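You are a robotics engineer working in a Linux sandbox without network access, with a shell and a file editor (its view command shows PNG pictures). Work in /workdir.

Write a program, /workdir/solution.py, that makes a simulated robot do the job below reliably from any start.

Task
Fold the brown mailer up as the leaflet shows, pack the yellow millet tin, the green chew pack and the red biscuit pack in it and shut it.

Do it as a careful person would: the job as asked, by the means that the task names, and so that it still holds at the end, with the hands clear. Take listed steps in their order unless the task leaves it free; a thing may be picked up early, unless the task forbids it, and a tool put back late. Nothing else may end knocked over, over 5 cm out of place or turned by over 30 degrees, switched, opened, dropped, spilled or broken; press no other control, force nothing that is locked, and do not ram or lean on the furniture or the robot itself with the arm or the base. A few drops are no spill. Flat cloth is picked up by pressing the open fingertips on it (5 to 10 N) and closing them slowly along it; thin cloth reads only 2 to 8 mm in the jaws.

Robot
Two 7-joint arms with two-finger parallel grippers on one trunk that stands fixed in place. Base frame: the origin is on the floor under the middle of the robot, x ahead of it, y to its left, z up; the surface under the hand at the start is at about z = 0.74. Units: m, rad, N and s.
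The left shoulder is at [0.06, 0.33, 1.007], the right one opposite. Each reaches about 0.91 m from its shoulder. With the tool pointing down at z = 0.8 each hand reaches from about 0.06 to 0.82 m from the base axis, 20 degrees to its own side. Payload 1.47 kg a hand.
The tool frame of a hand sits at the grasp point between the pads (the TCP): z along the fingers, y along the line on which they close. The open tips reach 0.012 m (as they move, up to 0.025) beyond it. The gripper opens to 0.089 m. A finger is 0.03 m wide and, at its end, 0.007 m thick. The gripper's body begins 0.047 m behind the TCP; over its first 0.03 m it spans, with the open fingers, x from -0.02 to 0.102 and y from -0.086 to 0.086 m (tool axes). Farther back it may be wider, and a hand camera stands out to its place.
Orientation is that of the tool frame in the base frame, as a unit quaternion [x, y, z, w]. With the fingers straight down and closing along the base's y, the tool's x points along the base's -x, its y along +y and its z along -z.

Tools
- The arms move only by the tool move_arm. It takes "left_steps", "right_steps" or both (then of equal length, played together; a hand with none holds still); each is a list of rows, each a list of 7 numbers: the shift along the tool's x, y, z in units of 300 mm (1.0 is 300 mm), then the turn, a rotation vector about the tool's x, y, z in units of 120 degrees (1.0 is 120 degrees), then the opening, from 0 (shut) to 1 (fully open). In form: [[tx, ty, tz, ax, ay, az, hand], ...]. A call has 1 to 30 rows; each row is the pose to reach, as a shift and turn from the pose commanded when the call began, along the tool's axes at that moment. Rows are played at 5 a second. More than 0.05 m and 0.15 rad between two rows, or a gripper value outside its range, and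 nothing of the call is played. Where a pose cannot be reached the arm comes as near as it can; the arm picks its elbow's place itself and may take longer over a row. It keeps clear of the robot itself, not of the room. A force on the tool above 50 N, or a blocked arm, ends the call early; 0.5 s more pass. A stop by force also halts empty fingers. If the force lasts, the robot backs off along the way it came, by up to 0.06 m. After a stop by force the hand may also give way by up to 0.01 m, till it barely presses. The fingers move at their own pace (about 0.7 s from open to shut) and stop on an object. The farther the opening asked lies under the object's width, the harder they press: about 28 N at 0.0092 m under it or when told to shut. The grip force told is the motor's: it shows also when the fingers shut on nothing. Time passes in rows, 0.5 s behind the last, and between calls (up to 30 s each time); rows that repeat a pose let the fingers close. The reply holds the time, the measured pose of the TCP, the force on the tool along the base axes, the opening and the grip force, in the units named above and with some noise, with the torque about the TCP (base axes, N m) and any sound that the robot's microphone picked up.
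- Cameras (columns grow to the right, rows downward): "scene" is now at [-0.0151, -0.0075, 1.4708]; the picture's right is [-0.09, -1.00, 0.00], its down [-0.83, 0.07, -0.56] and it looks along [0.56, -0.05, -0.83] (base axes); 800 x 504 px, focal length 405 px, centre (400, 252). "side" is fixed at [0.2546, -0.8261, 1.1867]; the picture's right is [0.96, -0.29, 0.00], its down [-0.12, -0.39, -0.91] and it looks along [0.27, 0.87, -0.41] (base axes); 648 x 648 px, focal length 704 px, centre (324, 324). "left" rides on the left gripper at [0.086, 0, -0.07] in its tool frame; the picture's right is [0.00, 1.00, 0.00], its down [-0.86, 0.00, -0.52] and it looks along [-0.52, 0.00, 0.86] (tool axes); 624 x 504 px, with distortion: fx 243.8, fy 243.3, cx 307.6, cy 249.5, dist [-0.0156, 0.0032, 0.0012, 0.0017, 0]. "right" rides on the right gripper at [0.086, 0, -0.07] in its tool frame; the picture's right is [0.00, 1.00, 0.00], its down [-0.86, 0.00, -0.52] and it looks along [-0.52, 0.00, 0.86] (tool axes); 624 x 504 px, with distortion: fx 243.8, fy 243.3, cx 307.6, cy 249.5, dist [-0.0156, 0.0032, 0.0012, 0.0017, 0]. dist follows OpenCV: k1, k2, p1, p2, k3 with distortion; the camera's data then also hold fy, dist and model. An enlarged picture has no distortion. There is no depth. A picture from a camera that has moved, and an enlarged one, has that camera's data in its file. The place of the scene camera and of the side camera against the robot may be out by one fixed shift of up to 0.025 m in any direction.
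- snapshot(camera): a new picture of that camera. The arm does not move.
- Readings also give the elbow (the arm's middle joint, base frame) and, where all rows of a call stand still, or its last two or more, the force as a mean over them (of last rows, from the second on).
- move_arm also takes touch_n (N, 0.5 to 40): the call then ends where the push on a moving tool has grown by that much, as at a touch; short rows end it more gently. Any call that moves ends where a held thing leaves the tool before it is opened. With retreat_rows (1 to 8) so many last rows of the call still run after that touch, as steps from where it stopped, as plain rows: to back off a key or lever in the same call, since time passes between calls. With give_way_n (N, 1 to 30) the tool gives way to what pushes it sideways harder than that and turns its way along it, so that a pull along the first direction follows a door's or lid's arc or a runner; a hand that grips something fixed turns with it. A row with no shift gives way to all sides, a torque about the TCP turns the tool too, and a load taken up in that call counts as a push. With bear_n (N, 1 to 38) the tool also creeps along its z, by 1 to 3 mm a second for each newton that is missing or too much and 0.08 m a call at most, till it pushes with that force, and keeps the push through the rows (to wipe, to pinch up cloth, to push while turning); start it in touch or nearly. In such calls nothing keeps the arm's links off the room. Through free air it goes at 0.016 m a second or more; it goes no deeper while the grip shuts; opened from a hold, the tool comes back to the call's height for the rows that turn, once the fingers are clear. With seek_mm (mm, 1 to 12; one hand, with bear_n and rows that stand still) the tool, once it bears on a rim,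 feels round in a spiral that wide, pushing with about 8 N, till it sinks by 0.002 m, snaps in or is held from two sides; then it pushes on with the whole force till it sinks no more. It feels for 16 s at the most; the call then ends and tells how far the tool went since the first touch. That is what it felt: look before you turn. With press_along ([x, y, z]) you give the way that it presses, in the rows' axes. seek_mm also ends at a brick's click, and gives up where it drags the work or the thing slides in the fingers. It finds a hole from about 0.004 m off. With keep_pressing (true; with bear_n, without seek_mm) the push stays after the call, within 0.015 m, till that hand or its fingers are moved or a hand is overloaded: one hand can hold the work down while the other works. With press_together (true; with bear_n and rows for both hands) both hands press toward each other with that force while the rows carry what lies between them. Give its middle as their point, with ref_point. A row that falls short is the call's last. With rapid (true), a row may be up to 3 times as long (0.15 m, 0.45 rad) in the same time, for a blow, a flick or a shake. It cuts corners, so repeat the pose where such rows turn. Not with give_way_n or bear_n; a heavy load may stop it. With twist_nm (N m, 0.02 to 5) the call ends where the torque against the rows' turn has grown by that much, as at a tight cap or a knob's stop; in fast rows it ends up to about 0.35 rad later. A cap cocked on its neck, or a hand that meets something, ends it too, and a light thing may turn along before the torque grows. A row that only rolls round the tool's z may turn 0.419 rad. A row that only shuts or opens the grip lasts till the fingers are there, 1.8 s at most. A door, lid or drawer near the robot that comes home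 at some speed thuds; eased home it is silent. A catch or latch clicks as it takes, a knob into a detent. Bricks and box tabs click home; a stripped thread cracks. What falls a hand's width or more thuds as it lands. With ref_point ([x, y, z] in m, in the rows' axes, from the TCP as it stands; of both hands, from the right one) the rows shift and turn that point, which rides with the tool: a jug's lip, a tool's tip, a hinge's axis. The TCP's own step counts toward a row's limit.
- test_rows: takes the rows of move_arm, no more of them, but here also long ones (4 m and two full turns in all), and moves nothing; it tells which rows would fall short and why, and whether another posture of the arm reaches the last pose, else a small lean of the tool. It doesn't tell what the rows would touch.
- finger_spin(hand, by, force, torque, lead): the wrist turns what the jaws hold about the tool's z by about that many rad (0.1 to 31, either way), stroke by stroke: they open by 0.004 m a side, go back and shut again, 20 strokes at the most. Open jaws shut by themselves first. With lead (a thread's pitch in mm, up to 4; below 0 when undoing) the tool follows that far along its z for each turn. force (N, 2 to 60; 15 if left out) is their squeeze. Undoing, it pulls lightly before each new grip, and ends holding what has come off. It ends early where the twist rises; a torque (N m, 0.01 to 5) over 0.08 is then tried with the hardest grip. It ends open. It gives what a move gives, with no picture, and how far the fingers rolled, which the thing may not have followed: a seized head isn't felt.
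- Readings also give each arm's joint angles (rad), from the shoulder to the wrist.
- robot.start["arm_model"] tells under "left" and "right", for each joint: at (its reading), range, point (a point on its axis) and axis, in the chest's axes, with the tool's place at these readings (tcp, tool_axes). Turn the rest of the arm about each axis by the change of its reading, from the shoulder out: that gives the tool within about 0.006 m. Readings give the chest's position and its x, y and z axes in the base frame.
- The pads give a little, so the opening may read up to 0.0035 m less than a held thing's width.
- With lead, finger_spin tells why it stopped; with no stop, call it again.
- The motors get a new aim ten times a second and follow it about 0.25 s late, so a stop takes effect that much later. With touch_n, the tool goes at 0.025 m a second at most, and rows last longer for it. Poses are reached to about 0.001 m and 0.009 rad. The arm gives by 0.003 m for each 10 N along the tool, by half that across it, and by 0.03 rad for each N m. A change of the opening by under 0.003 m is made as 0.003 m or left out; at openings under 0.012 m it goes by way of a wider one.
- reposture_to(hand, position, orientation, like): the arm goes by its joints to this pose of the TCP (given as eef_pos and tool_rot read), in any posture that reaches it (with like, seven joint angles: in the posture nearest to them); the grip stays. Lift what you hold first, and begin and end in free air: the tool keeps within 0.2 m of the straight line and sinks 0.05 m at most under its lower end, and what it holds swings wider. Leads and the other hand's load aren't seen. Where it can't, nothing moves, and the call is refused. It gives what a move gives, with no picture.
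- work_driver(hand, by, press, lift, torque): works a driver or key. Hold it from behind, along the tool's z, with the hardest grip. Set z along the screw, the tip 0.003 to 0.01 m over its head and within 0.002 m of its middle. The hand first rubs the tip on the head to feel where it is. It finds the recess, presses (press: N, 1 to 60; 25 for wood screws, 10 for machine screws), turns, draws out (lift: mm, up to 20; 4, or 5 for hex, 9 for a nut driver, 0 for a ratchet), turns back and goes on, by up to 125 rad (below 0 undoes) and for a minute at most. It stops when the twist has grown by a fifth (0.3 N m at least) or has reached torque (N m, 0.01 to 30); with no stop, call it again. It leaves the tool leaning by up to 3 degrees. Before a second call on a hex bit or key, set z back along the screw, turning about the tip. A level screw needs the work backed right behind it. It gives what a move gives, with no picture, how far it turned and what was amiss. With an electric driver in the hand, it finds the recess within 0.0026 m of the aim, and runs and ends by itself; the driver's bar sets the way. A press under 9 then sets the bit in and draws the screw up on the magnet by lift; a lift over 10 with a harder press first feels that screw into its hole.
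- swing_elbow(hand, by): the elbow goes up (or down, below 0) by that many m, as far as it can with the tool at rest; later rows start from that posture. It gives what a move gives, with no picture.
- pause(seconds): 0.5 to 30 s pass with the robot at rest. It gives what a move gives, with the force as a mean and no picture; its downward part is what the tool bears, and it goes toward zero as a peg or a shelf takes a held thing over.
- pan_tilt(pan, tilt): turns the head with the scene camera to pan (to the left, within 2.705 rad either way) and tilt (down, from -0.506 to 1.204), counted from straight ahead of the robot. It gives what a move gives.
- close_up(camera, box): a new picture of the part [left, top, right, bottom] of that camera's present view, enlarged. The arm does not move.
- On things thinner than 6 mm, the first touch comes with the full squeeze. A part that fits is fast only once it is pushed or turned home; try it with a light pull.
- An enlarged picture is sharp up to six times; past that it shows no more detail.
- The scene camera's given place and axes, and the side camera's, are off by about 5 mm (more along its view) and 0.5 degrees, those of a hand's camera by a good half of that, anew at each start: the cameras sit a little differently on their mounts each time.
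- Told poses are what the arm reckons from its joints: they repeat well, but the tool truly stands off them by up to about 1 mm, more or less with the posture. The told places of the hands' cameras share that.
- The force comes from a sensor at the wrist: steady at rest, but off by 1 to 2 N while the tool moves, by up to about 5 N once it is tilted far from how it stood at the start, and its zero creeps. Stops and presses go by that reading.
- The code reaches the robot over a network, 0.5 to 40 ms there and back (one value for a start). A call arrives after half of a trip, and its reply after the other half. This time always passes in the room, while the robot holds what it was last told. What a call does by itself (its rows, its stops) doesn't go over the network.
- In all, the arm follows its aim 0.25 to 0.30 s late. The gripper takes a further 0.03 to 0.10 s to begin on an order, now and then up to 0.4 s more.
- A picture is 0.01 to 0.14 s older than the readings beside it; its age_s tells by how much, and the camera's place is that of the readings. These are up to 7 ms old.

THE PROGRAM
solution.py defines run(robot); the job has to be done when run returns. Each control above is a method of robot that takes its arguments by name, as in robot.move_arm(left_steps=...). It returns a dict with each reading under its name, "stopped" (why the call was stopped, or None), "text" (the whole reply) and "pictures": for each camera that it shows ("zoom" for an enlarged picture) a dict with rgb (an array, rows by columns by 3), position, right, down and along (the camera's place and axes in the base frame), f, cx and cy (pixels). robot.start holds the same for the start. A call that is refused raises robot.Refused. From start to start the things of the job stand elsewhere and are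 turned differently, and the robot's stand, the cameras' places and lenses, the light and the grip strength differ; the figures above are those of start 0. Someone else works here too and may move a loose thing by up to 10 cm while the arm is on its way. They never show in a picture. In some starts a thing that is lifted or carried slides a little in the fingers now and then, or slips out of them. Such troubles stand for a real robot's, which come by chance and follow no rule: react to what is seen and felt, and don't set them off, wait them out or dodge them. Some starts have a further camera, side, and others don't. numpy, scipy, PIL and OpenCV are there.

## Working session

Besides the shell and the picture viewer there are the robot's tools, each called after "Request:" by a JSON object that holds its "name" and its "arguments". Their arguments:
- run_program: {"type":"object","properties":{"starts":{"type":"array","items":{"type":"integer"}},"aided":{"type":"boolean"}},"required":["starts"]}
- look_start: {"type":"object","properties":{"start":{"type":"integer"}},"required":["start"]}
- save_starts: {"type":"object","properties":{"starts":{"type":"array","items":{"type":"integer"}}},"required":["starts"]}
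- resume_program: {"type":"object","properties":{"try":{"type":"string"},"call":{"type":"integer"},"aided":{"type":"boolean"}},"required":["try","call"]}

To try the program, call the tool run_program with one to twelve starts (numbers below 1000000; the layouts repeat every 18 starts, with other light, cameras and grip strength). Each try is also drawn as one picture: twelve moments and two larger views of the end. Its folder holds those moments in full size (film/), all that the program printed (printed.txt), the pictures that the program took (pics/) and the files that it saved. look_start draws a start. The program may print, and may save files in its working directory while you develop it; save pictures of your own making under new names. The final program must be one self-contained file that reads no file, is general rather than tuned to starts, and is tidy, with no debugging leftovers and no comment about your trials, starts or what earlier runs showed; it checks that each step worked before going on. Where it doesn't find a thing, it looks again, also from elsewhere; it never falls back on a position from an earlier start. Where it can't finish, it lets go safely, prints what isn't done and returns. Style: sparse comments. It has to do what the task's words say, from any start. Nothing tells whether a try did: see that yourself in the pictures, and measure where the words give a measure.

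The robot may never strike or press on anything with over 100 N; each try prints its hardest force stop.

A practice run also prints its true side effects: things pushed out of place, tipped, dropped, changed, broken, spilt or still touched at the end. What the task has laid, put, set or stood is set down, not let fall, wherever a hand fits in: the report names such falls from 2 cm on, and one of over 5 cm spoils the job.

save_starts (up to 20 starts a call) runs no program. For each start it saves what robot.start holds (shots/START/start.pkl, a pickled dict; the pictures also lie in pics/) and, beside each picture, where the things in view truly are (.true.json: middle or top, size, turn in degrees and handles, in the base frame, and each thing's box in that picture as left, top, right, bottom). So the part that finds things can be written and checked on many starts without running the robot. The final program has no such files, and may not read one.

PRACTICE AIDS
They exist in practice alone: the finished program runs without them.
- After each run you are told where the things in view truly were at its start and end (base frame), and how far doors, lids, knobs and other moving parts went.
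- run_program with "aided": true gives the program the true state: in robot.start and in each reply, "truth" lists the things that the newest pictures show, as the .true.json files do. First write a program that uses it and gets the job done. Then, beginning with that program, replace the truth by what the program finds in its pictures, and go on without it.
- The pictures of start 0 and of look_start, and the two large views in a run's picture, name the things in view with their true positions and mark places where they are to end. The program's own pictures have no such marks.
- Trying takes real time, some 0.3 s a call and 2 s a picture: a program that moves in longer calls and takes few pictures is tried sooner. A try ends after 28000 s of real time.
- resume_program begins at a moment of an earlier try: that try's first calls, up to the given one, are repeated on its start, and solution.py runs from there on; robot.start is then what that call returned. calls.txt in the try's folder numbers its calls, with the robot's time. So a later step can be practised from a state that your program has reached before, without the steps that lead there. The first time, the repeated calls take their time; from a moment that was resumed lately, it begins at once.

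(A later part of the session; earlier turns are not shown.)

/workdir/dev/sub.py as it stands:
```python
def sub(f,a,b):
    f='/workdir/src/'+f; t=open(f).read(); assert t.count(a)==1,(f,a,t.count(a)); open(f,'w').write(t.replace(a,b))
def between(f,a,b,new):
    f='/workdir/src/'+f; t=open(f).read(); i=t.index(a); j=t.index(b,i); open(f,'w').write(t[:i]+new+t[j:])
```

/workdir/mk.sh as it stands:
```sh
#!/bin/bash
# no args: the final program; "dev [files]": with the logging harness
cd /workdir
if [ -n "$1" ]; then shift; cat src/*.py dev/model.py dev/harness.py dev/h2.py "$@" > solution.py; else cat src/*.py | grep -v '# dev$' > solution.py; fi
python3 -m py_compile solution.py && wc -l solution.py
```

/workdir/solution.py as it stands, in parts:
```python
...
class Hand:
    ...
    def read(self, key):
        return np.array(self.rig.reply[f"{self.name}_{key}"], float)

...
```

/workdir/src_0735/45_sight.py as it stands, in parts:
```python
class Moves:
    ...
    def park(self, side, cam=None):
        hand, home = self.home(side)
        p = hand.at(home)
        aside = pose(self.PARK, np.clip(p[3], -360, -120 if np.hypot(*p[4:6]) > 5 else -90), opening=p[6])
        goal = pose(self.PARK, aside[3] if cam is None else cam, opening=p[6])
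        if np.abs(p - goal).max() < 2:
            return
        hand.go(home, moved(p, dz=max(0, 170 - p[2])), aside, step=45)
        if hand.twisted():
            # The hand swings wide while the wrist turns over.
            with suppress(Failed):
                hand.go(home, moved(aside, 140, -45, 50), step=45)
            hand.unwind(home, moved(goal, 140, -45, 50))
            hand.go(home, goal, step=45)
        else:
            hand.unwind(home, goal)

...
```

```bash
cd /workdir; cat runs/083_start409/printed.txt; sed -n 1,6p runs/083_start409/calls.txt | cut -c1-300; grep -n -i "stop\|short\|refus" runs/083_start409/calls.txt | head; awk 'NR>=60 && NR<=130' runs/083_start409/calls.txt | cut -c1-170
```

```text
creasing the long walls: out of reach
The mailer is folded, packed and shut.
1 3.2 s move_arm
2 5.4 s move_arm
3 9.4 s reposture_to
4 11.6 s move_arm
5 14.0 s move_arm
6 15.8 s move_arm
60 95.2 s close_up
61 95.3 s close_up
62 96.5 s move_arm
63 97.8 s reposture_to
64 100.1 s move_arm
65 101.2 s reposture_to
66 104.6 s move_arm
67 106.0 s move_arm
68 107.0 s move_arm
69 107.9 s move_arm
70 108.9 s move_arm
71 109.9 s move_arm
72 117.3 s move_arm
73 118.7 s move_arm
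74 118.7 s close_up
75 120.5 s move_arm
76 121.9 s move_arm
77 122.9 s move_arm
78 123.9 s move_arm
79 126.0 s move_arm
80 127.4 s move_arm
81 127.5 s close_up
82 129.6 s move_arm
83 130.4 s reposture_to
84 132.4 s move_arm
85 135.0 s reposture_to
86 138.9 s move_arm
87 140.5 s move_arm
88 141.7 s move_arm
89 142.7 s move_arm
90 143.6 s move_arm
91 144.6 s move_arm
92 144.6 s close_up
93 149.2 s move_arm
94 151.4 s move_arm
95 152.6 s move_arm
96 153.7 s move_arm
97 155.3 s move_arm
98 156.1 s move_arm
99 157.7 s move_arm
100 158.4 s move_arm
101 160.0 s move_arm
102 160.8 s move_arm
103 162.4 s move_arm
104 163.1 s move_arm
105 164.7 s move_arm
106 165.5 s move_arm
107 167.9 s move_arm
108 170.0 s move_arm
109 172.8 s move_arm
110 175.7 s reposture_to
111 177.4 s move_arm
112 177.5 s close_up
113 180.4 s move_arm
114 182.0 s move_arm
115 183.2 s move_arm
116 184.1 s move_arm
117 184.2 s close_up
118 188.5 s move_arm
119 190.5 s move_arm
120 191.7 s move_arm
121 192.8 s move_arm
122 194.0 s move_arm
123 195.2 s move_arm
124 196.2 s move_arm
125 197.7 s move_arm
126 199.3 s move_arm
127 200.9 s move_arm
128 201.7 s move_arm
129 203.2 s move_arm
130 204.8 s move_arm
```

```bash
cd /workdir; python3 - <<'E'
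exec(open('/workdir/dev/sub.py').read())
sub('45_sight.py',"np.clip(p[3], -360, -120","np.clip(p[3], -345, -120")
E
./mk.sh; cp solution.py final_v3.py; diff final_v2.py final_v3.py
```

```text
1507 solution.py
583c583
<         aside = pose(self.PARK, np.clip(p[3], -360, -120 if np.hypot(*p[4:6]) > 5 else -90), opening=p[6])
---
>         aside = pose(self.PARK, np.clip(p[3], -345, -120 if np.hypot(*p[4:6]) > 5 else -90), opening=p[6])
1129,1130c1129,1130
<         keys = [(0, 35, 44, 0, 12), (0, 80, 44, 0, 6), (2, 105, 42, 0, 0), (12, 114, 42, 0, 0), (34, 114, 40, 0, 0),
<                 (57, 114, 40, -23, 0), (67, 110, 38, -23, 0)]
---
>         keys = [(0, 35, 44, 0, 12), (0, 80, 44, 0, 6), (2, 105, 42, 0, 0), (12, 120, 42, 0, 0), (34, 124, 40, 0, 0),
>                 (57, 121, 40, -23, 0), (70, 115, 34, -23, 0)]
1138,1139c1138,1139
<         r = (back - lid.point) @ lid.along(67)
<         for a in (69, 78, 86, 92):
---
>         r = (back - lid.point) @ lid.along(keys[-1][0])
>         for a in (72, 79, 86, 92):
```

Request:
{"name": "run_program", "arguments": {"starts": [900,901,902,903,904,905,906,907,908,909,910,916]}}

```text
start 900: the program ran to its end; ended at 808 s after 414 calls; force stops 0; side effects: none; picture: runs/093_start900/film.png
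truly, at the start (base frame, m): brown mailer middle [0.453, -0.07, 0.741], turned -69.0 degrees; yellow millet tin middle [0.6, 0.274, 0.748], turned 97.0 degrees; brown mailer inside top [0.457, -0.068, 0.743], turned -69.0 degrees; green chew pack middle [0.386, -0.354, 0.748], turned 30.0 degrees; red biscuit pack middle [0.571, -0.404, 0.748], turned -151.0 degrees; brown mailer left back ear middle [0.493, 0.074, 0.741], turned to 0.0 degrees (shut 90.0, open 0.0); brown mailer left outer wall middle [0.406, 0.053, 0.741], turned to -0.0 degrees (shut 90.0, open 0.0); brown mailer left wall top middle [0.393, 0.087, 0.741], turned to 0.0 degrees (shut 90.0, open 0.0); brown mailer left inner wall middle [0.38, 0.12, 0.741], turned to 0.0 degrees (shut 90.0, open 0.0); brown mailer left lid wing middle [0.579, 0.098, 0.741], turned to 0.0 degrees (shut 90.0, open 0.0); brown mailer back wall middle [0.537, -0.038, 0.741], turned to -0.0 degrees (shut 90.0, open 0.0); brown mailer left front ear middle [0.328, 0.011, 0.741], turned to -0.0 degrees (shut 90.0, open 0.0); brown mailer lid middle [0.619, -0.006, 0.741], turned to -0.0 degrees (shut 90.0, open 0.0); brown mailer right inner wall middle [0.527, -0.26, 0.741], turned to 0.0 degrees (shut 90.0, open 0.0); brown mailer front wall middle [0.37, -0.102, 0.741], turned to 0.0 degrees (shut 90.0, open 0.0); brown mailer right wall top middle [0.514, -0.227, 0.741], turned to 0.0 degrees (shut 90.0, open 0.0)
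truly, at the end (base frame, m): brown mailer middle [0.505, -0.001, 0.741], turned -90.0 degrees; yellow millet tin middle [0.507, 0.053, 0.751], turned -87.0 degrees; brown mailer inside top [0.509, -0.001, 0.743], turned -90.0 degrees; green chew pack middle [0.5, -0.063, 0.751], turned 179.0 degrees; red biscuit pack middle [0.501, -0.01, 0.751], turned 0.0 degrees; brown mailer right wall top middle [0.505, -0.096, 0.807], turned to 90.5 degrees (shut 90.0, open 0.0); brown mailer left wall top middle [0.505, 0.095, 0.808], turned to 87.7 degrees (shut 90.0, open 0.0); brown mailer right front ear middle [0.473, -0.096, 0.773], turned to 89.5 degrees (shut 90.0, open 0.0); brown mailer right outer wall middle [0.505, -0.099, 0.775], turned to 89.6 degrees (shut 90.0, open 0.0); brown mailer right lid wing middle [0.505, -0.088, 0.783], turned to 89.9 degrees (shut 90.0, open 0.0); brown mailer right inner wall middle [0.505, -0.092, 0.775], turned to 88.8 degrees (shut 90.0, open 0.0); brown mailer left front ear middle [0.473, 0.095, 0.773], turned to 89.5 degrees (shut 90.0, open 0.0); brown mailer left outer wall middle [0.505, 0.098, 0.775], turned to 89.6 degrees (shut 90.0, open 0.0); brown mailer left lid wing middle [0.505, 0.087, 0.783], turned to 89.7 degrees (shut 90.0, open 0.0); brown mailer right back ear middle [0.536, -0.096, 0.773], turned to 89.5 degrees (shut 90.0, open 0.0); brown mailer left inner wall middle [0.505, 0.091, 0.775], turned to 91.7 degrees (shut 90.0, open 0.0)
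truly, parts that move: brown mailer left back ear turns from 90 (shut) to 0 (open) degrees: 0 at the start, -14.3 to 160.8 on the way, 89.5 at the end; brown mailer left outer wall turns from 90 (shut) to 0 (open) degrees: -0 at the start, -0 to 90.4 on the way, 89.6 at the end; brown mailer left wall top turns from 90 (shut) to 0 (open) degrees: 0 at the start, -0.6 to 89.8 on the way, 87.7 at the end; brown mailer left inner wall turns from 90 (shut) to 0 (open) degrees: 0 at the start, 0 to 109.5 on the way, 91.7 at the end; brown mailer left lid wing turns from 90 (shut) to 0 (open) degrees: 0 at the start, 0 to 171.5 on the way, 89.7 at the end; brown mailer back wall turns from 90 (shut) to 0 (open) degrees: -0 at the start, -0 to 143.8 on the way, 91.1 at the end; brown mailer left front ear turns from 90 (shut) to 0 (open) degrees: -0 at the start, -13.4 to 168.6 on the way, 89.5 at the end; brown mailer lid turns from 90 (shut) to 0 (open) degrees: -0 at the start, -3.7 to 89.1 on the way, 89.1 at the end
The mailer is folded, packed and shut.

start 901: the program ran to its end; ended at 812 s after 425 calls; force stops 0; side effects: none; picture: runs/093_start901/film.png
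truly, at the start (base frame, m): brown mailer middle [0.512, -0.081, 0.741], turned -59.0 degrees; yellow millet tin middle [0.528, 0.185, 0.748], turned 78.0 degrees; brown mailer inside top [0.516, -0.079, 0.743], turned -59.0 degrees; green chew pack middle [0.645, -0.358, 0.748], turned 148.0 degrees; red biscuit pack middle [0.742, -0.332, 0.748], turned -37.0 degrees; brown mailer left wall top middle [0.426, 0.063, 0.741], turned to 0.0 degrees (shut 90.0, open 0.0); brown mailer left outer wall middle [0.445, 0.032, 0.741], turned to -0.0 degrees (shut 90.0, open 0.0); brown mailer left inner wall middle [0.408, 0.094, 0.741], turned to 0.0 degrees (shut 90.0, open 0.0); brown mailer left back ear middle [0.527, 0.067, 0.741], turned to 0.0 degrees (shut 90.0, open 0.0); brown mailer left front ear middle [0.375, -0.023, 0.741], turned to -0.0 degrees (shut 90.0, open 0.0); brown mailer left lid wing middle [0.608, 0.106, 0.741], turned to 0.0 degrees (shut 90.0, open 0.0); brown mailer right front ear middle [0.498, -0.229, 0.741], turned to -0.0 degrees (shut 90.0, open 0.0); brown mailer back wall middle [0.589, -0.035, 0.741], turned to -0.0 degrees (shut 90.0, open 0.0); brown mailer front wall middle [0.436, -0.127, 0.741], turned to 0.0 degrees (shut 90.0, open 0.0); brown mailer lid middle [0.665, 0.01, 0.741], turned to -0.0 degrees (shut 90.0, open 0.0); brown mailer right inner wall middle [0.617, -0.256, 0.741], turned to 0.0 degrees (shut 90.0, open 0.0)
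truly, at the end (base frame, m): brown mailer middle [0.51, -0.003, 0.741], turned -90.0 degrees; yellow millet tin middle [0.507, 0.049, 0.751], turned -100.0 degrees; brown mailer inside top [0.514, -0.003, 0.743], turned -90.0 degrees; green chew pack middle [0.509, -0.065, 0.751], turned 0.0 degrees; red biscuit pack middle [0.509, -0.013, 0.751], turned 180.0 degrees; brown mailer right wall top middle [0.51, -0.098, 0.808], turned to 90.2 degrees (shut 90.0, open 0.0); brown mailer left wall top middle [0.511, 0.092, 0.808], turned to 88.6 degrees (shut 90.0, open 0.0); brown mailer right front ear middle [0.478, -0.098, 0.773], turned to 89.5 degrees (shut 90.0, open 0.0); brown mailer right outer wall middle [0.51, -0.102, 0.775], turned to 89.6 degrees (shut 90.0, open 0.0); brown mailer right lid wing middle [0.51, -0.09, 0.783], turned to 90.0 degrees (shut 90.0, open 0.0); brown mailer right inner wall middle [0.51, -0.094, 0.775], turned to 89.2 degrees (shut 90.0, open 0.0); brown mailer left front ear middle [0.479, 0.092, 0.773], turned to 89.5 degrees (shut 90.0, open 0.0); brown mailer right back ear middle [0.54, -0.098, 0.773], turned to 89.5 degrees (shut 90.0, open 0.0); brown mailer left outer wall middle [0.511, 0.096, 0.775], turned to 89.6 degrees (shut 90.0, open 0.0); brown mailer left lid wing middle [0.511, 0.084, 0.783], turned to 90.0 degrees (shut 90.0, open 0.0); brown mailer left inner wall middle [0.511, 0.088, 0.775], turned to 90.8 degrees (shut 90.0, open 0.0)
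truly, parts that move: brown mailer left wall top turns from 90 (shut) to 0 (open) degrees: 0 at the start, -0.7 to 94.2 on the way, 88.6 at the end; brown mailer left outer wall turns from 90 (shut) to 0 (open) degrees: -0 at the start, -0.1 to 90.4 on the way, 89.6 at the end; brown mailer left inner wall turns from 90 (shut) to 0 (open) degrees: 0 at the start, 0 to 109.6 on the way, 90.8 at the end; brown mailer left back ear turns from 90 (shut) to 0 (open) degrees: 0 at the start, -12.7 to 159.3 on the way, 89.5 at the end; brown mailer left front ear turns from 90 (shut) to 0 (open) degrees: -0 at the start, -8.8 to 168.6 on the way, 89.5 at the end; brown mailer left lid wing turns from 90 (shut) to 0 (open) degrees: 0 at the start, 0 to 172 on the way, 90 at the end; brown mailer right front ear turns from 90 (shut) to 0 (open) degrees: -0 at the start, -8.8 to 167.5 on the way, 89.5 at the end; brown mailer back wall turns from 90 (shut) to 0 (open) degrees: -0 at the start, -0 to 143 on the way, 91.1 at the end
The mailer is folded, packed and shut.

start 902: the program ran to its end; ended at 815 s after 446 calls; force stops 0; side effects: none; picture: runs/093_start902/film.png
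truly, at the start (base frame, m): brown mailer middle [0.56, -0.095, 0.741], turned -96.0 degrees; yellow millet tin middle [0.591, 0.289, 0.748], turned 29.0 degrees; brown mailer inside top [0.564, -0.095, 0.743], turned -96.0 degrees; green chew pack middle [0.502, -0.398, 0.748], turned -148.0 degrees; red biscuit pack middle [0.663, -0.316, 0.748], turned -102.0 degrees; brown mailer left front ear middle [0.485, 0.034, 0.741], turned to -0.0 degrees (shut 90.0, open 0.0); brown mailer left inner wall middle [0.582, 0.107, 0.741], turned to 0.0 degrees (shut 90.0, open 0.0); brown mailer left wall top middle [0.578, 0.072, 0.741], turned to 0.0 degrees (shut 90.0, open 0.0); brown mailer left outer wall middle [0.574, 0.036, 0.741], turned to -0.0 degrees (shut 90.0, open 0.0); brown mailer right inner wall middle [0.538, -0.297, 0.741], turned to 0.0 degrees (shut 90.0, open 0.0); brown mailer right front ear middle [0.459, -0.205, 0.741], turned to -0.0 degrees (shut 90.0, open 0.0); brown mailer right wall top middle [0.542, -0.262, 0.741], turned to 0.0 degrees (shut 90.0, open 0.0); brown mailer front wall middle [0.471, -0.085, 0.741], turned to 0.0 degrees (shut 90.0, open 0.0); brown mailer right outer wall middle [0.546, -0.226, 0.741], turned to -0.0 degrees (shut 90.0, open 0.0); brown mailer left back ear middle [0.66, 0.015, 0.741], turned to 0.0 degrees (shut 90.0, open 0.0); brown mailer right back ear middle [0.635, -0.224, 0.741], turned to 0.0 degrees (shut 90.0, open 0.0)
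truly, at the end (base frame, m): brown mailer middle [0.508, -0.003, 0.741], turned -89.0 degrees; yellow millet tin middle [0.511, 0.051, 0.751], turned -149.0 degrees; brown mailer inside top [0.512, -0.003, 0.743], turned -89.0 degrees; green chew pack middle [0.506, -0.061, 0.751], turned 0.0 degrees; red biscuit pack middle [0.506, -0.01, 0.751], turned 0.0 degrees; brown mailer right wall top middle [0.509, -0.098, 0.808], turned to 90.2 degrees (shut 90.0, open 0.0); brown mailer left wall top middle [0.507, 0.093, 0.808], turned to 87.6 degrees (shut 90.0, open 0.0); brown mailer right front ear middle [0.477, -0.098, 0.773], turned to 89.5 degrees (shut 90.0, open 0.0); brown mailer right outer wall middle [0.509, -0.101, 0.775], turned to 89.6 degrees (shut 90.0, open 0.0); brown mailer right lid wing middle [0.509, -0.09, 0.783], turned to 89.9 degrees (shut 90.0, open 0.0); brown mailer right inner wall middle [0.509, -0.094, 0.775], turned to 89.1 degrees (shut 90.0, open 0.0); brown mailer left front ear middle [0.475, 0.092, 0.773], turned to 89.5 degrees (shut 90.0, open 0.0); brown mailer left outer wall middle [0.507, 0.096, 0.775], turned to 89.6 degrees (shut 90.0, open 0.0); brown mailer left lid wing middle [0.507, 0.085, 0.783], turned to 89.3 degrees (shut 90.0, open 0.0); brown mailer right back ear middle [0.54, -0.097, 0.773], turned to 89.5 degrees (shut 90.0, open 0.0); brown mailer left inner wall middle [0.507, 0.089, 0.775], turned to 91.8 degrees (shut 90.0, open 0.0)
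truly, parts that move: brown mailer left front ear turns from 90 (shut) to 0 (open) degrees: -0 at the start, -14.4 to 166.1 on the way, 89.5 at the end; brown mailer left inner wall turns from 90 (shut) to 0 (open) degrees: 0 at the start, 0 to 109.8 on the way, 91.8 at the end; brown mailer left wall top turns from 90 (shut) to 0 (open) degrees: 0 at the start, -0.6 to 92.5 on the way, 87.6 at the end; brown mailer left outer wall turns from 90 (shut) to 0 (open) degrees: -0 at the start, -0.1 to 90.4 on the way, 89.6 at the end; brown mailer right inner wall turns from 90 (shut) to 0 (open) degrees: 0 at the start, -0.1 to 107.7 on the way, 89.1 at the end; brown mailer right front ear turns from 90 (shut) to 0 (open) degrees: -0 at the start, -14.4 to 167.7 on the way, 89.5 at the end; brown mailer right wall top turns from 90 (shut) to 0 (open) degrees: 0 at the start, 0 to 99.3 on the way, 90.2 at the end; brown mailer front wall turns from 90 (shut) to 0 (open) degrees: 0 at the start, 0 to 144.1 on the way, 89.2 at the end
The mailer is folded, packed and shut.

start 903: the program ran to its end; ended at 907 s after 479 calls; force stops 0; side effects: none; picture: runs/093_start903/film.png
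truly, at the start (base frame, m): brown mailer middle [0.443, 0.041, 0.741], turned -84.0 degrees; yellow millet tin middle [0.595, 0.308, 0.748], turned -132.0 degrees; brown mailer inside top [0.447, 0.041, 0.743], turned -84.0 degrees; green chew pack middle [0.476, -0.309, 0.748], turned 0.0 degrees; red biscuit pack middle [0.684, -0.163, 0.748], turned -49.0 degrees; brown mailer left outer wall middle [0.429, 0.171, 0.741], turned to -0.0 degrees (shut 90.0, open 0.0); brown mailer left wall top middle [0.425, 0.207, 0.741], turned to 0.0 degrees (shut 90.0, open 0.0); brown mailer left inner wall middle [0.421, 0.243, 0.741], turned to 0.0 degrees (shut 90.0, open 0.0); brown mailer left back ear middle [0.517, 0.17, 0.741], turned to 0.0 degrees (shut 90.0, open 0.0); brown mailer left front ear middle [0.342, 0.15, 0.741], turned to -0.0 degrees (shut 90.0, open 0.0); brown mailer back wall middle [0.532, 0.05, 0.741], turned to -0.0 degrees (shut 90.0, open 0.0); brown mailer front wall middle [0.354, 0.031, 0.741], turned to -0.0 degrees (shut 90.0, open 0.0); brown mailer left lid wing middle [0.607, 0.171, 0.741], turned to 0.0 degrees (shut 90.0, open 0.0); brown mailer lid middle [0.619, 0.06, 0.741], turned to -0.0 degrees (shut 90.0, open 0.0); brown mailer right inner wall middle [0.465, -0.162, 0.741], turned to 0.0 degrees (shut 90.0, open 0.0); brown mailer right wall top middle [0.461, -0.126, 0.741], turned to 0.0 degrees (shut 90.0, open 0.0)
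truly, at the end (base frame, m): brown mailer middle [0.507, -0.002, 0.741], turned -89.0 degrees; yellow millet tin middle [0.509, 0.048, 0.751], turned 41.0 degrees; brown mailer inside top [0.511, -0.002, 0.743], turned -89.0 degrees; green chew pack middle [0.506, -0.064, 0.751], turned -179.0 degrees; red biscuit pack middle [0.505, -0.011, 0.751], turned -179.0 degrees; brown mailer right wall top middle [0.509, -0.097, 0.808], turned to 90.3 degrees (shut 90.0, open 0.0); brown mailer left wall top middle [0.505, 0.094, 0.808], turned to 85.7 degrees (shut 90.0, open 0.0); brown mailer right front ear middle [0.477, -0.097, 0.773], turned to 89.5 degrees (shut 90.0, open 0.0); brown mailer right outer wall middle [0.509, -0.1, 0.775], turned to 89.6 degrees (shut 90.0, open 0.0); brown mailer right lid wing middle [0.509, -0.089, 0.782], turned to 90.0 degrees (shut 90.0, open 0.0); brown mailer right inner wall middle [0.509, -0.093, 0.775], turned to 89.1 degrees (shut 90.0, open 0.0); brown mailer left front ear middle [0.473, 0.093, 0.773], turned to 89.5 degrees (shut 90.0, open 0.0); brown mailer left outer wall middle [0.505, 0.097, 0.775], turned to 89.6 degrees (shut 90.0, open 0.0); brown mailer left lid wing middle [0.506, 0.085, 0.782], turned to 89.8 degrees (shut 90.0, open 0.0); brown mailer right back ear middle [0.539, -0.096, 0.773], turned to 89.5 degrees (shut 90.0, open 0.0); brown mailer left inner wall middle [0.505, 0.09, 0.776], turned to 93.6 degrees (shut 90.0, open 0.0)
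truly, parts that move: brown mailer left outer wall turns from 90 (shut) to 0 (open) degrees: -0 at the start, -0 to 90.4 on the way, 89.6 at the end; brown mailer left wall top turns from 90 (shut) to 0 (open) degrees: 0 at the start, -0.5 to 87.2 on the way, 85.7 at the end; brown mailer left inner wall turns from 90 (shut) to 0 (open) degrees: 0 at the start, 0 to 109.9 on the way, 93.6 at the end; brown mailer left back ear turns from 90 (shut) to 0 (open) degrees: 0 at the start, -12.8 to 161 on the way, 89.5 at the end; brown mailer left front ear turns from 90 (shut) to 0 (open) degrees: -0 at the start, -14 to 167.5 on the way, 89.5 at the end; brown mailer back wall turns from 90 (shut) to 0 (open) degrees: -0 at the start, -0 to 143 on the way, 91.1 at the end; brown mailer front wall turns from 90 (shut) to 0 (open) degrees: -0 at the start, -0 to 143.9 on the way, 89.2 at the end; brown mailer left lid wing turns from 90 (shut) to 0 (open) degrees: 0 at the start, -0.1 to 172 on the way, 89.8 at the end
The mailer is folded, packed and shut.

start 904: the program ran to its end; ended at 845 s after 443 calls; force stops 0; side effects: none; picture: runs/093_start904/film.png
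truly, at the start (base frame, m): brown mailer middle [0.493, 0.005, 0.741], turned -80.0 degrees; yellow millet tin middle [0.658, 0.289, 0.748], turned -5.0 degrees; brown mailer inside top [0.497, 0.005, 0.743], turned -80.0 degrees; green chew pack middle [0.63, -0.179, 0.748], turned 116.0 degrees; red biscuit pack middle [0.618, -0.366, 0.748], turned -173.0 degrees; brown mailer right front ear middle [0.427, -0.129, 0.741], turned to -0.0 degrees (shut 90.0, open 0.0); brown mailer right inner wall middle [0.528, -0.196, 0.741], turned to 0.0 degrees (shut 90.0, open 0.0); brown mailer right wall top middle [0.522, -0.161, 0.741], turned to 0.0 degrees (shut 90.0, open 0.0); brown mailer left outer wall middle [0.471, 0.134, 0.741], turned to -0.0 degrees (shut 90.0, open 0.0); brown mailer left wall top middle [0.464, 0.17, 0.741], turned to 0.0 degrees (shut 90.0, open 0.0); brown mailer right outer wall middle [0.516, -0.125, 0.741], turned to -0.0 degrees (shut 90.0, open 0.0); brown mailer left front ear middle [0.386, 0.108, 0.741], turned to -0.0 degrees (shut 90.0, open 0.0); brown mailer left inner wall middle [0.458, 0.205, 0.741], turned to 0.0 degrees (shut 90.0, open 0.0); brown mailer left back ear middle [0.559, 0.138, 0.741], turned to 0.0 degrees (shut 90.0, open 0.0); brown mailer front wall middle [0.405, -0.01, 0.741], turned to 0.0 degrees (shut 90.0, open 0.0); brown mailer right back ear middle [0.601, -0.098, 0.741], turned to 0.0 degrees (shut 90.0, open 0.0)
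truly, at the end (base frame, m): brown mailer middle [0.51, -0.001, 0.741], turned -90.0 degrees; yellow millet tin middle [0.521, 0.055, 0.751], turned 173.0 degrees; brown mailer inside top [0.514, -0.001, 0.743], turned -90.0 degrees; green chew pack middle [0.511, -0.062, 0.751], turned -178.0 degrees; red biscuit pack middle [0.514, -0.009, 0.751], turned 0.0 degrees; brown mailer right wall top middle [0.51, -0.096, 0.808], turned to 90.4 degrees (shut 90.0, open 0.0); brown mailer left wall top middle [0.51, 0.095, 0.808], turned to 88.5 degrees (shut 90.0, open 0.0); brown mailer right front ear middle [0.479, -0.096, 0.773], turned to 89.5 degrees (shut 90.0, open 0.0); brown mailer right outer wall middle [0.51, -0.099, 0.775], turned to 89.6 degrees (shut 90.0, open 0.0); brown mailer right lid wing middle [0.511, -0.088, 0.782], turned to 89.9 degrees (shut 90.0, open 0.0); brown mailer right inner wall middle [0.51, -0.092, 0.775], turned to 89.0 degrees (shut 90.0, open 0.0); brown mailer left front ear middle [0.478, 0.094, 0.773], turned to 89.5 degrees (shut 90.0, open 0.0); brown mailer left outer wall middle [0.51, 0.098, 0.775], turned to 89.6 degrees (shut 90.0, open 0.0); brown mailer right back ear middle [0.541, -0.096, 0.773], turned to 89.5 degrees (shut 90.0, open 0.0); brown mailer left lid wing middle [0.511, 0.087, 0.782], turned to 89.5 degrees (shut 90.0, open 0.0); brown mailer left inner wall middle [0.51, 0.091, 0.775], turned to 90.9 degrees (shut 90.0, open 0.0)
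truly, parts that move: brown mailer right front ear turns from 90 (shut) to 0 (open) degrees: -0 at the start, -16.5 to 168.4 on the way, 89.5 at the end; brown mailer right inner wall turns from 90 (shut) to 0 (open) degrees: 0 at the start, -0.1 to 107.9 on the way, 89 at the end; brown mailer right wall top turns from 90 (shut) to 0 (open) degrees: 0 at the start, 0 to 99.4 on the way, 90.4 at the end; brown mailer left outer wall turns from 90 (shut) to 0 (open) degrees: -0 at the start, -0 to 90.4 on the way, 89.6 at the end; brown mailer left wall top turns from 90 (shut) to 0 (open) degrees: 0 at the start, -0.7 to 91.4 on the way, 88.5 at the end; brown mailer right outer wall turns from 90 (shut) to 0 (open) degrees: -0 at the start, -0 to 90.4 on the way, 89.6 at the end; brown mailer left front ear turns from 90 (shut) to 0 (open) degrees: -0 at the start, -16.5 to 166.8 on the way, 89.5 at the end; brown mailer left inner wall turns from 90 (shut) to 0 (open) degrees: 0 at the start, 0 to 109.3 on the way, 90.9 at the end
The mailer is folded, packed and shut.

start 905: the program ran to its end; ended at 856 s after 464 calls; force stops 0; side effects: none; picture: runs/093_start905/film.png
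truly, at the start (base frame, m): brown mailer middle [0.557, -0.012, 0.741], turned -50.0 degrees; yellow millet tin middle [0.484, 0.37, 0.748], turned 56.0 degrees; brown mailer inside top [0.56, -0.01, 0.743], turned -50.0 degrees; green chew pack middle [0.596, -0.335, 0.748], turned 160.0 degrees; red biscuit pack middle [0.744, -0.271, 0.748], turned 94.0 degrees; brown mailer right front ear middle [0.567, -0.161, 0.741], turned to -0.0 degrees (shut 90.0, open 0.0); brown mailer left inner wall middle [0.426, 0.143, 0.741], turned to 0.0 degrees (shut 90.0, open 0.0); brown mailer left wall top middle [0.449, 0.116, 0.741], turned to -0.0 degrees (shut 90.0, open 0.0); brown mailer left front ear middle [0.412, 0.023, 0.741], turned to -0.0 degrees (shut 90.0, open 0.0); brown mailer right inner wall middle [0.688, -0.168, 0.741], turned to 0.0 degrees (shut 90.0, open 0.0); brown mailer left outer wall middle [0.472, 0.088, 0.741], turned to -0.0 degrees (shut 90.0, open 0.0); brown mailer right wall top middle [0.665, -0.141, 0.741], turned to 0.0 degrees (shut 90.0, open 0.0); brown mailer right outer wall middle [0.642, -0.113, 0.741], turned to -0.0 degrees (shut 90.0, open 0.0); brown mailer left back ear middle [0.547, 0.136, 0.741], turned to 0.0 degrees (shut 90.0, open 0.0); brown mailer front wall middle [0.489, -0.07, 0.741], turned to 0.0 degrees (shut 90.0, open 0.0); brown mailer back wall middle [0.626, 0.046, 0.741], turned to -0.0 degrees (shut 90.0, open 0.0)
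truly, at the end (base frame, m): brown mailer middle [0.507, 0.001, 0.741], turned -89.0 degrees; yellow millet tin middle [0.509, 0.054, 0.751], turned 91.0 degrees; brown mailer inside top [0.511, 0.001, 0.743], turned -89.0 degrees; green chew pack middle [0.505, -0.061, 0.751], turned -1.0 degrees; red biscuit pack middle [0.507, -0.009, 0.751], turned 180.0 degrees; brown mailer right wall top middle [0.508, -0.094, 0.807], turned to 90.8 degrees (shut 90.0, open 0.0); brown mailer left wall top middle [0.506, 0.096, 0.808], turned to 89.4 degrees (shut 90.0, open 0.0); brown mailer right front ear middle [0.476, -0.095, 0.773], turned to 89.5 degrees (shut 90.0, open 0.0); brown mailer right outer wall middle [0.508, -0.098, 0.775], turned to 89.6 degrees (shut 90.0, open 0.0); brown mailer right lid wing middle [0.508, -0.086, 0.783], turned to 89.9 degrees (shut 90.0, open 0.0); brown mailer right inner wall middle [0.508, -0.091, 0.775], turned to 88.6 degrees (shut 90.0, open 0.0); brown mailer left front ear middle [0.474, 0.096, 0.773], turned to 89.5 degrees (shut 90.0, open 0.0); brown mailer left lid wing middle [0.506, 0.088, 0.783], turned to 89.6 degrees (shut 90.0, open 0.0); brown mailer left outer wall middle [0.506, 0.099, 0.775], turned to 89.6 degrees (shut 90.0, open 0.0); brown mailer left inner wall middle [0.506, 0.092, 0.775], turned to 90.0 degrees (shut 90.0, open 0.0); brown mailer right back ear middle [0.539, -0.094, 0.773], turned to 89.5 degrees (shut 90.0, open 0.0)
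truly, parts that move: brown mailer right front ear turns from 90 (shut) to 0 (open) degrees: -0 at the start, -13.4 to 168 on the way, 89.5 at the end; brown mailer left inner wall turns from 90 (shut) to 0 (open) degrees: 0 at the start, 0 to 109.4 on the way, 90 at the end; brown mailer left wall top turns from 90 (shut) to 0 (open) degrees: -0 at the start, -0.6 to 97.4 on the way, 89.4 at the end; brown mailer left front ear turns from 90 (shut) to 0 (open) degrees: -0 at the start, -13.4 to 168.3 on the way, 89.5 at the end; brown mailer right inner wall turns from 90 (shut) to 0 (open) degrees: 0 at the start, -0.1 to 108 on the way, 88.6 at the end; brown mailer left outer wall turns from 90 (shut) to 0 (open) degrees: -0 at the start, -0 to 90.4 on the way, 89.6 at the end; brown mailer right wall top turns from 90 (shut) to 0 (open) degrees: 0 at the start, 0 to 99.3 on the way, 90.8 at the end; brown mailer right outer wall turns from 90 (shut) to 0 (open) degrees: -0 at the start, -0 to 90.4 on the way, 89.6 at the end
packing the yellow millet tin: stopped in row 5 (left hand): the held thing left the tool; the commanded pose is now the measured one
packing the yellow millet tin: stopped in row 24 (left hand): the held thing left the tool; the commanded pose is now the measured one
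The mailer is folded, packed and shut.

start 906: the program ran to its end; ended at 834 s after 431 calls; force stops 0; side effects: none; picture: runs/093_start906/film.png
truly, at the start (base frame, m): brown mailer middle [0.512, -0.15, 0.741], turned -119.0 degrees; yellow millet tin middle [0.728, 0.05, 0.748], turned -129.0 degrees; brown mailer inside top [0.516, -0.152, 0.743], turned -119.0 degrees; green chew pack middle [0.381, -0.453, 0.748], turned 158.0 degrees; red biscuit pack middle [0.556, -0.489, 0.748], turned 130.0 degrees; brown mailer left front ear middle [0.493, -0.002, 0.741], turned to -0.0 degrees (shut 90.0, open 0.0); brown mailer front wall middle [0.434, -0.107, 0.741], turned to 0.0 degrees (shut 90.0, open 0.0); brown mailer left outer wall middle [0.575, -0.034, 0.741], turned to -0.0 degrees (shut 90.0, open 0.0); brown mailer left wall top middle [0.593, -0.002, 0.741], turned to -0.0 degrees (shut 90.0, open 0.0); brown mailer left inner wall middle [0.61, 0.029, 0.741], turned to -0.0 degrees (shut 90.0, open 0.0); brown mailer left back ear middle [0.647, -0.087, 0.742], turned to 0.0 degrees (shut 90.0, open 0.0); brown mailer right front ear middle [0.377, -0.213, 0.741], turned to -0.0 degrees (shut 90.0, open 0.0); brown mailer back wall middle [0.591, -0.193, 0.742], turned to 0.0 degrees (shut 90.0, open 0.0); brown mailer right outer wall middle [0.449, -0.265, 0.741], turned to -0.0 degrees (shut 90.0, open 0.0); brown mailer right inner wall middle [0.415, -0.328, 0.741], turned to 0.0 degrees (shut 90.0, open 0.0); brown mailer right wall top middle [0.432, -0.297, 0.741], turned to -0.0 degrees (shut 90.0, open 0.0)
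truly, at the end (base frame, m): brown mailer middle [0.508, 0.001, 0.741], turned -89.0 degrees; yellow millet tin middle [0.509, 0.053, 0.751], turned -83.0 degrees; brown mailer inside top [0.512, 0.001, 0.743], turned -89.0 degrees; green chew pack middle [0.504, -0.058, 0.751], turned -1.0 degrees; red biscuit pack middle [0.505, -0.007, 0.751], turned 0.0 degrees; brown mailer right wall top middle [0.509, -0.094, 0.807], turned to 90.7 degrees (shut 90.0, open 0.0); brown mailer left wall top middle [0.507, 0.096, 0.808], turned to 90.2 degrees (shut 90.0, open 0.0); brown mailer right front ear middle [0.477, -0.094, 0.773], turned to 89.5 degrees (shut 90.0, open 0.0); brown mailer right outer wall middle [0.509, -0.097, 0.775], turned to 89.6 degrees (shut 90.0, open 0.0); brown mailer right lid wing middle [0.509, -0.086, 0.782], turned to 89.8 degrees (shut 90.0, open 0.0); brown mailer right inner wall middle [0.509, -0.09, 0.775], turned to 88.6 degrees (shut 90.0, open 0.0); brown mailer left front ear middle [0.475, 0.096, 0.773], turned to 89.5 degrees (shut 90.0, open 0.0); brown mailer left outer wall middle [0.507, 0.1, 0.775], turned to 89.6 degrees (shut 90.0, open 0.0); brown mailer left lid wing middle [0.507, 0.089, 0.782], turned to 89.1 degrees (shut 90.0, open 0.0); brown mailer left inner wall middle [0.507, 0.093, 0.775], turned to 89.1 degrees (shut 90.0, open 0.0); brown mailer right back ear middle [0.54, -0.094, 0.773], turned to 89.5 degrees (shut 90.0, open 0.0)
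truly, parts that move: brown mailer left front ear turns from 90 (shut) to 0 (open) degrees: -0 at the start, -15.5 to 168.5 on the way, 89.5 at the end; brown mailer front wall turns from 90 (shut) to 0 (open) degrees: 0 at the start, 0 to 144.6 on the way, 89.2 at the end; brown mailer left outer wall turns from 90 (shut) to 0 (open) degrees: -0 at the start, -0 to 90.4 on the way, 89.6 at the end; brown mailer left wall top turns from 90 (shut) to 0 (open) degrees: -0 at the start, -0.5 to 96.3 on the way, 90.2 at the end; brown mailer left inner wall turns from 90 (shut) to 0 (open) degrees: -0 at the start, -0 to 108.6 on the way, 89.1 at the end; brown mailer left back ear turns from 90 (shut) to 0 (open) degrees: 0 at the start, -12 to 159.1 on the way, 89.5 at the end; brown mailer right front ear turns from 90 (shut) to 0 (open) degrees: -0 at the start, -15.5 to 168.2 on the way, 89.5 at the end; brown mailer back wall turns from 90 (shut) to 0 (open) degrees: 0 at the start, 0 to 142.7 on the way, 91.1 at the end
packing the yellow millet tin: stopped in row 23 (left hand): the held thing left the tool; the commanded pose is now the measured one
The mailer is folded, packed and shut.

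start 907: the program ran to its end; ended at 842 s after 449 calls; force stops 0; side effects: none; picture: runs/093_start907/film.png
truly, at the start (base frame, m): brown mailer middle [0.515, -0.006, 0.741], turned -66.0 degrees; yellow millet tin middle [0.573, 0.291, 0.748], turned -142.0 degrees; brown mailer inside top [0.519, -0.004, 0.743], turned -66.0 degrees; green chew pack middle [0.472, -0.36, 0.748], turned 119.0 degrees; red biscuit pack middle [0.747, -0.187, 0.748], turned 3.0 degrees; brown mailer left wall top middle [0.447, 0.147, 0.741], turned to 0.0 degrees (shut 90.0, open 0.0); brown mailer left outer wall middle [0.462, 0.114, 0.741], turned to -0.0 degrees (shut 90.0, open 0.0); brown mailer left inner wall middle [0.432, 0.18, 0.741], turned to 0.0 degrees (shut 90.0, open 0.0); brown mailer left front ear middle [0.386, 0.068, 0.741], turned to -0.0 degrees (shut 90.0, open 0.0); brown mailer left back ear middle [0.547, 0.14, 0.741], turned to 0.0 degrees (shut 90.0, open 0.0); brown mailer right front ear middle [0.484, -0.152, 0.741], turned to -0.0 degrees (shut 90.0, open 0.0); brown mailer front wall middle [0.434, -0.042, 0.741], turned to 0.0 degrees (shut 90.0, open 0.0); brown mailer back wall middle [0.597, 0.031, 0.741], turned to -0.0 degrees (shut 90.0, open 0.0); brown mailer right inner wall middle [0.598, -0.192, 0.741], turned to 0.0 degrees (shut 90.0, open 0.0); brown mailer right wall top middle [0.584, -0.159, 0.741], turned to 0.0 degrees (shut 90.0, open 0.0); brown mailer left lid wing middle [0.632, 0.168, 0.741], turned to 0.0 degrees (shut 90.0, open 0.0)
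truly, at the end (base frame, m): brown mailer middle [0.507, -0.001, 0.741], turned -89.0 degrees; yellow millet tin middle [0.509, 0.053, 0.751], turned 48.0 degrees; brown mailer inside top [0.511, -0.001, 0.743], turned -89.0 degrees; green chew pack middle [0.507, -0.059, 0.751], turned 179.0 degrees; red biscuit pack middle [0.508, -0.008, 0.751], turned -179.0 degrees; brown mailer right wall top middle [0.509, -0.096, 0.808], turned to 89.4 degrees (shut 90.0, open 0.0); brown mailer left wall top middle [0.505, 0.095, 0.808], turned to 89.9 degrees (shut 90.0, open 0.0); brown mailer right front ear middle [0.477, -0.096, 0.773], turned to 89.5 degrees (shut 90.0, open 0.0); brown mailer right outer wall middle [0.509, -0.099, 0.775], turned to 89.6 degrees (shut 90.0, open 0.0); brown mailer right lid wing middle [0.509, -0.088, 0.783], turned to 90.1 degrees (shut 90.0, open 0.0); brown mailer right inner wall middle [0.509, -0.092, 0.775], turned to 90.0 degrees (shut 90.0, open 0.0); brown mailer left front ear middle [0.473, 0.094, 0.773], turned to 89.5 degrees (shut 90.0, open 0.0); brown mailer left outer wall middle [0.505, 0.098, 0.775], turned to 89.6 degrees (shut 90.0, open 0.0); brown mailer left lid wing middle [0.506, 0.086, 0.783], turned to 89.8 degrees (shut 90.0, open 0.0); brown mailer right back ear middle [0.54, -0.095, 0.773], turned to 89.5 degrees (shut 90.0, open 0.0); brown mailer left inner wall middle [0.505, 0.091, 0.775], turned to 89.5 degrees (shut 90.0, open 0.0)
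truly, parts that move: brown mailer left wall top turns from 90 (shut) to 0 (open) degrees: 0 at the start, -0.6 to 96.4 on the way, 89.9 at the end; brown mailer left outer wall turns from 90 (shut) to 0 (open) degrees: -0 at the start, -0 to 90.4 on the way, 89.6 at the end; brown mailer left inner wall turns from 90 (shut) to 0 (open) degrees: 0 at the start, 0 to 109.4 on the way, 89.5 at the end; brown mailer left front ear turns from 90 (shut) to 0 (open) degrees: -0 at the start, -13.5 to 167 on the way, 89.5 at the end; brown mailer left back ear turns from 90 (shut) to 0 (open) degrees: 0 at the start, -12.1 to 159.9 on the way, 89.5 at the end; brown mailer right front ear turns from 90 (shut) to 0 (open) degrees: -0 at the start, -13.5 to 168.6 on the way, 89.5 at the end; brown mailer front wall turns from 90 (shut) to 0 (open) degrees: 0 at the start, 0 to 143.5 on the way, 89.2 at the end; brown mailer back wall turns from 90 (shut) to 0 (open) degrees: -0 at the start, -0 to 142.7 on the way, 91.1 at the end
The mailer is folded, packed and shut.

start 908: the program ran to its end; ended at 848 s after 445 calls; force stops 0; side effects: none; picture: runs/093_start908/film.png
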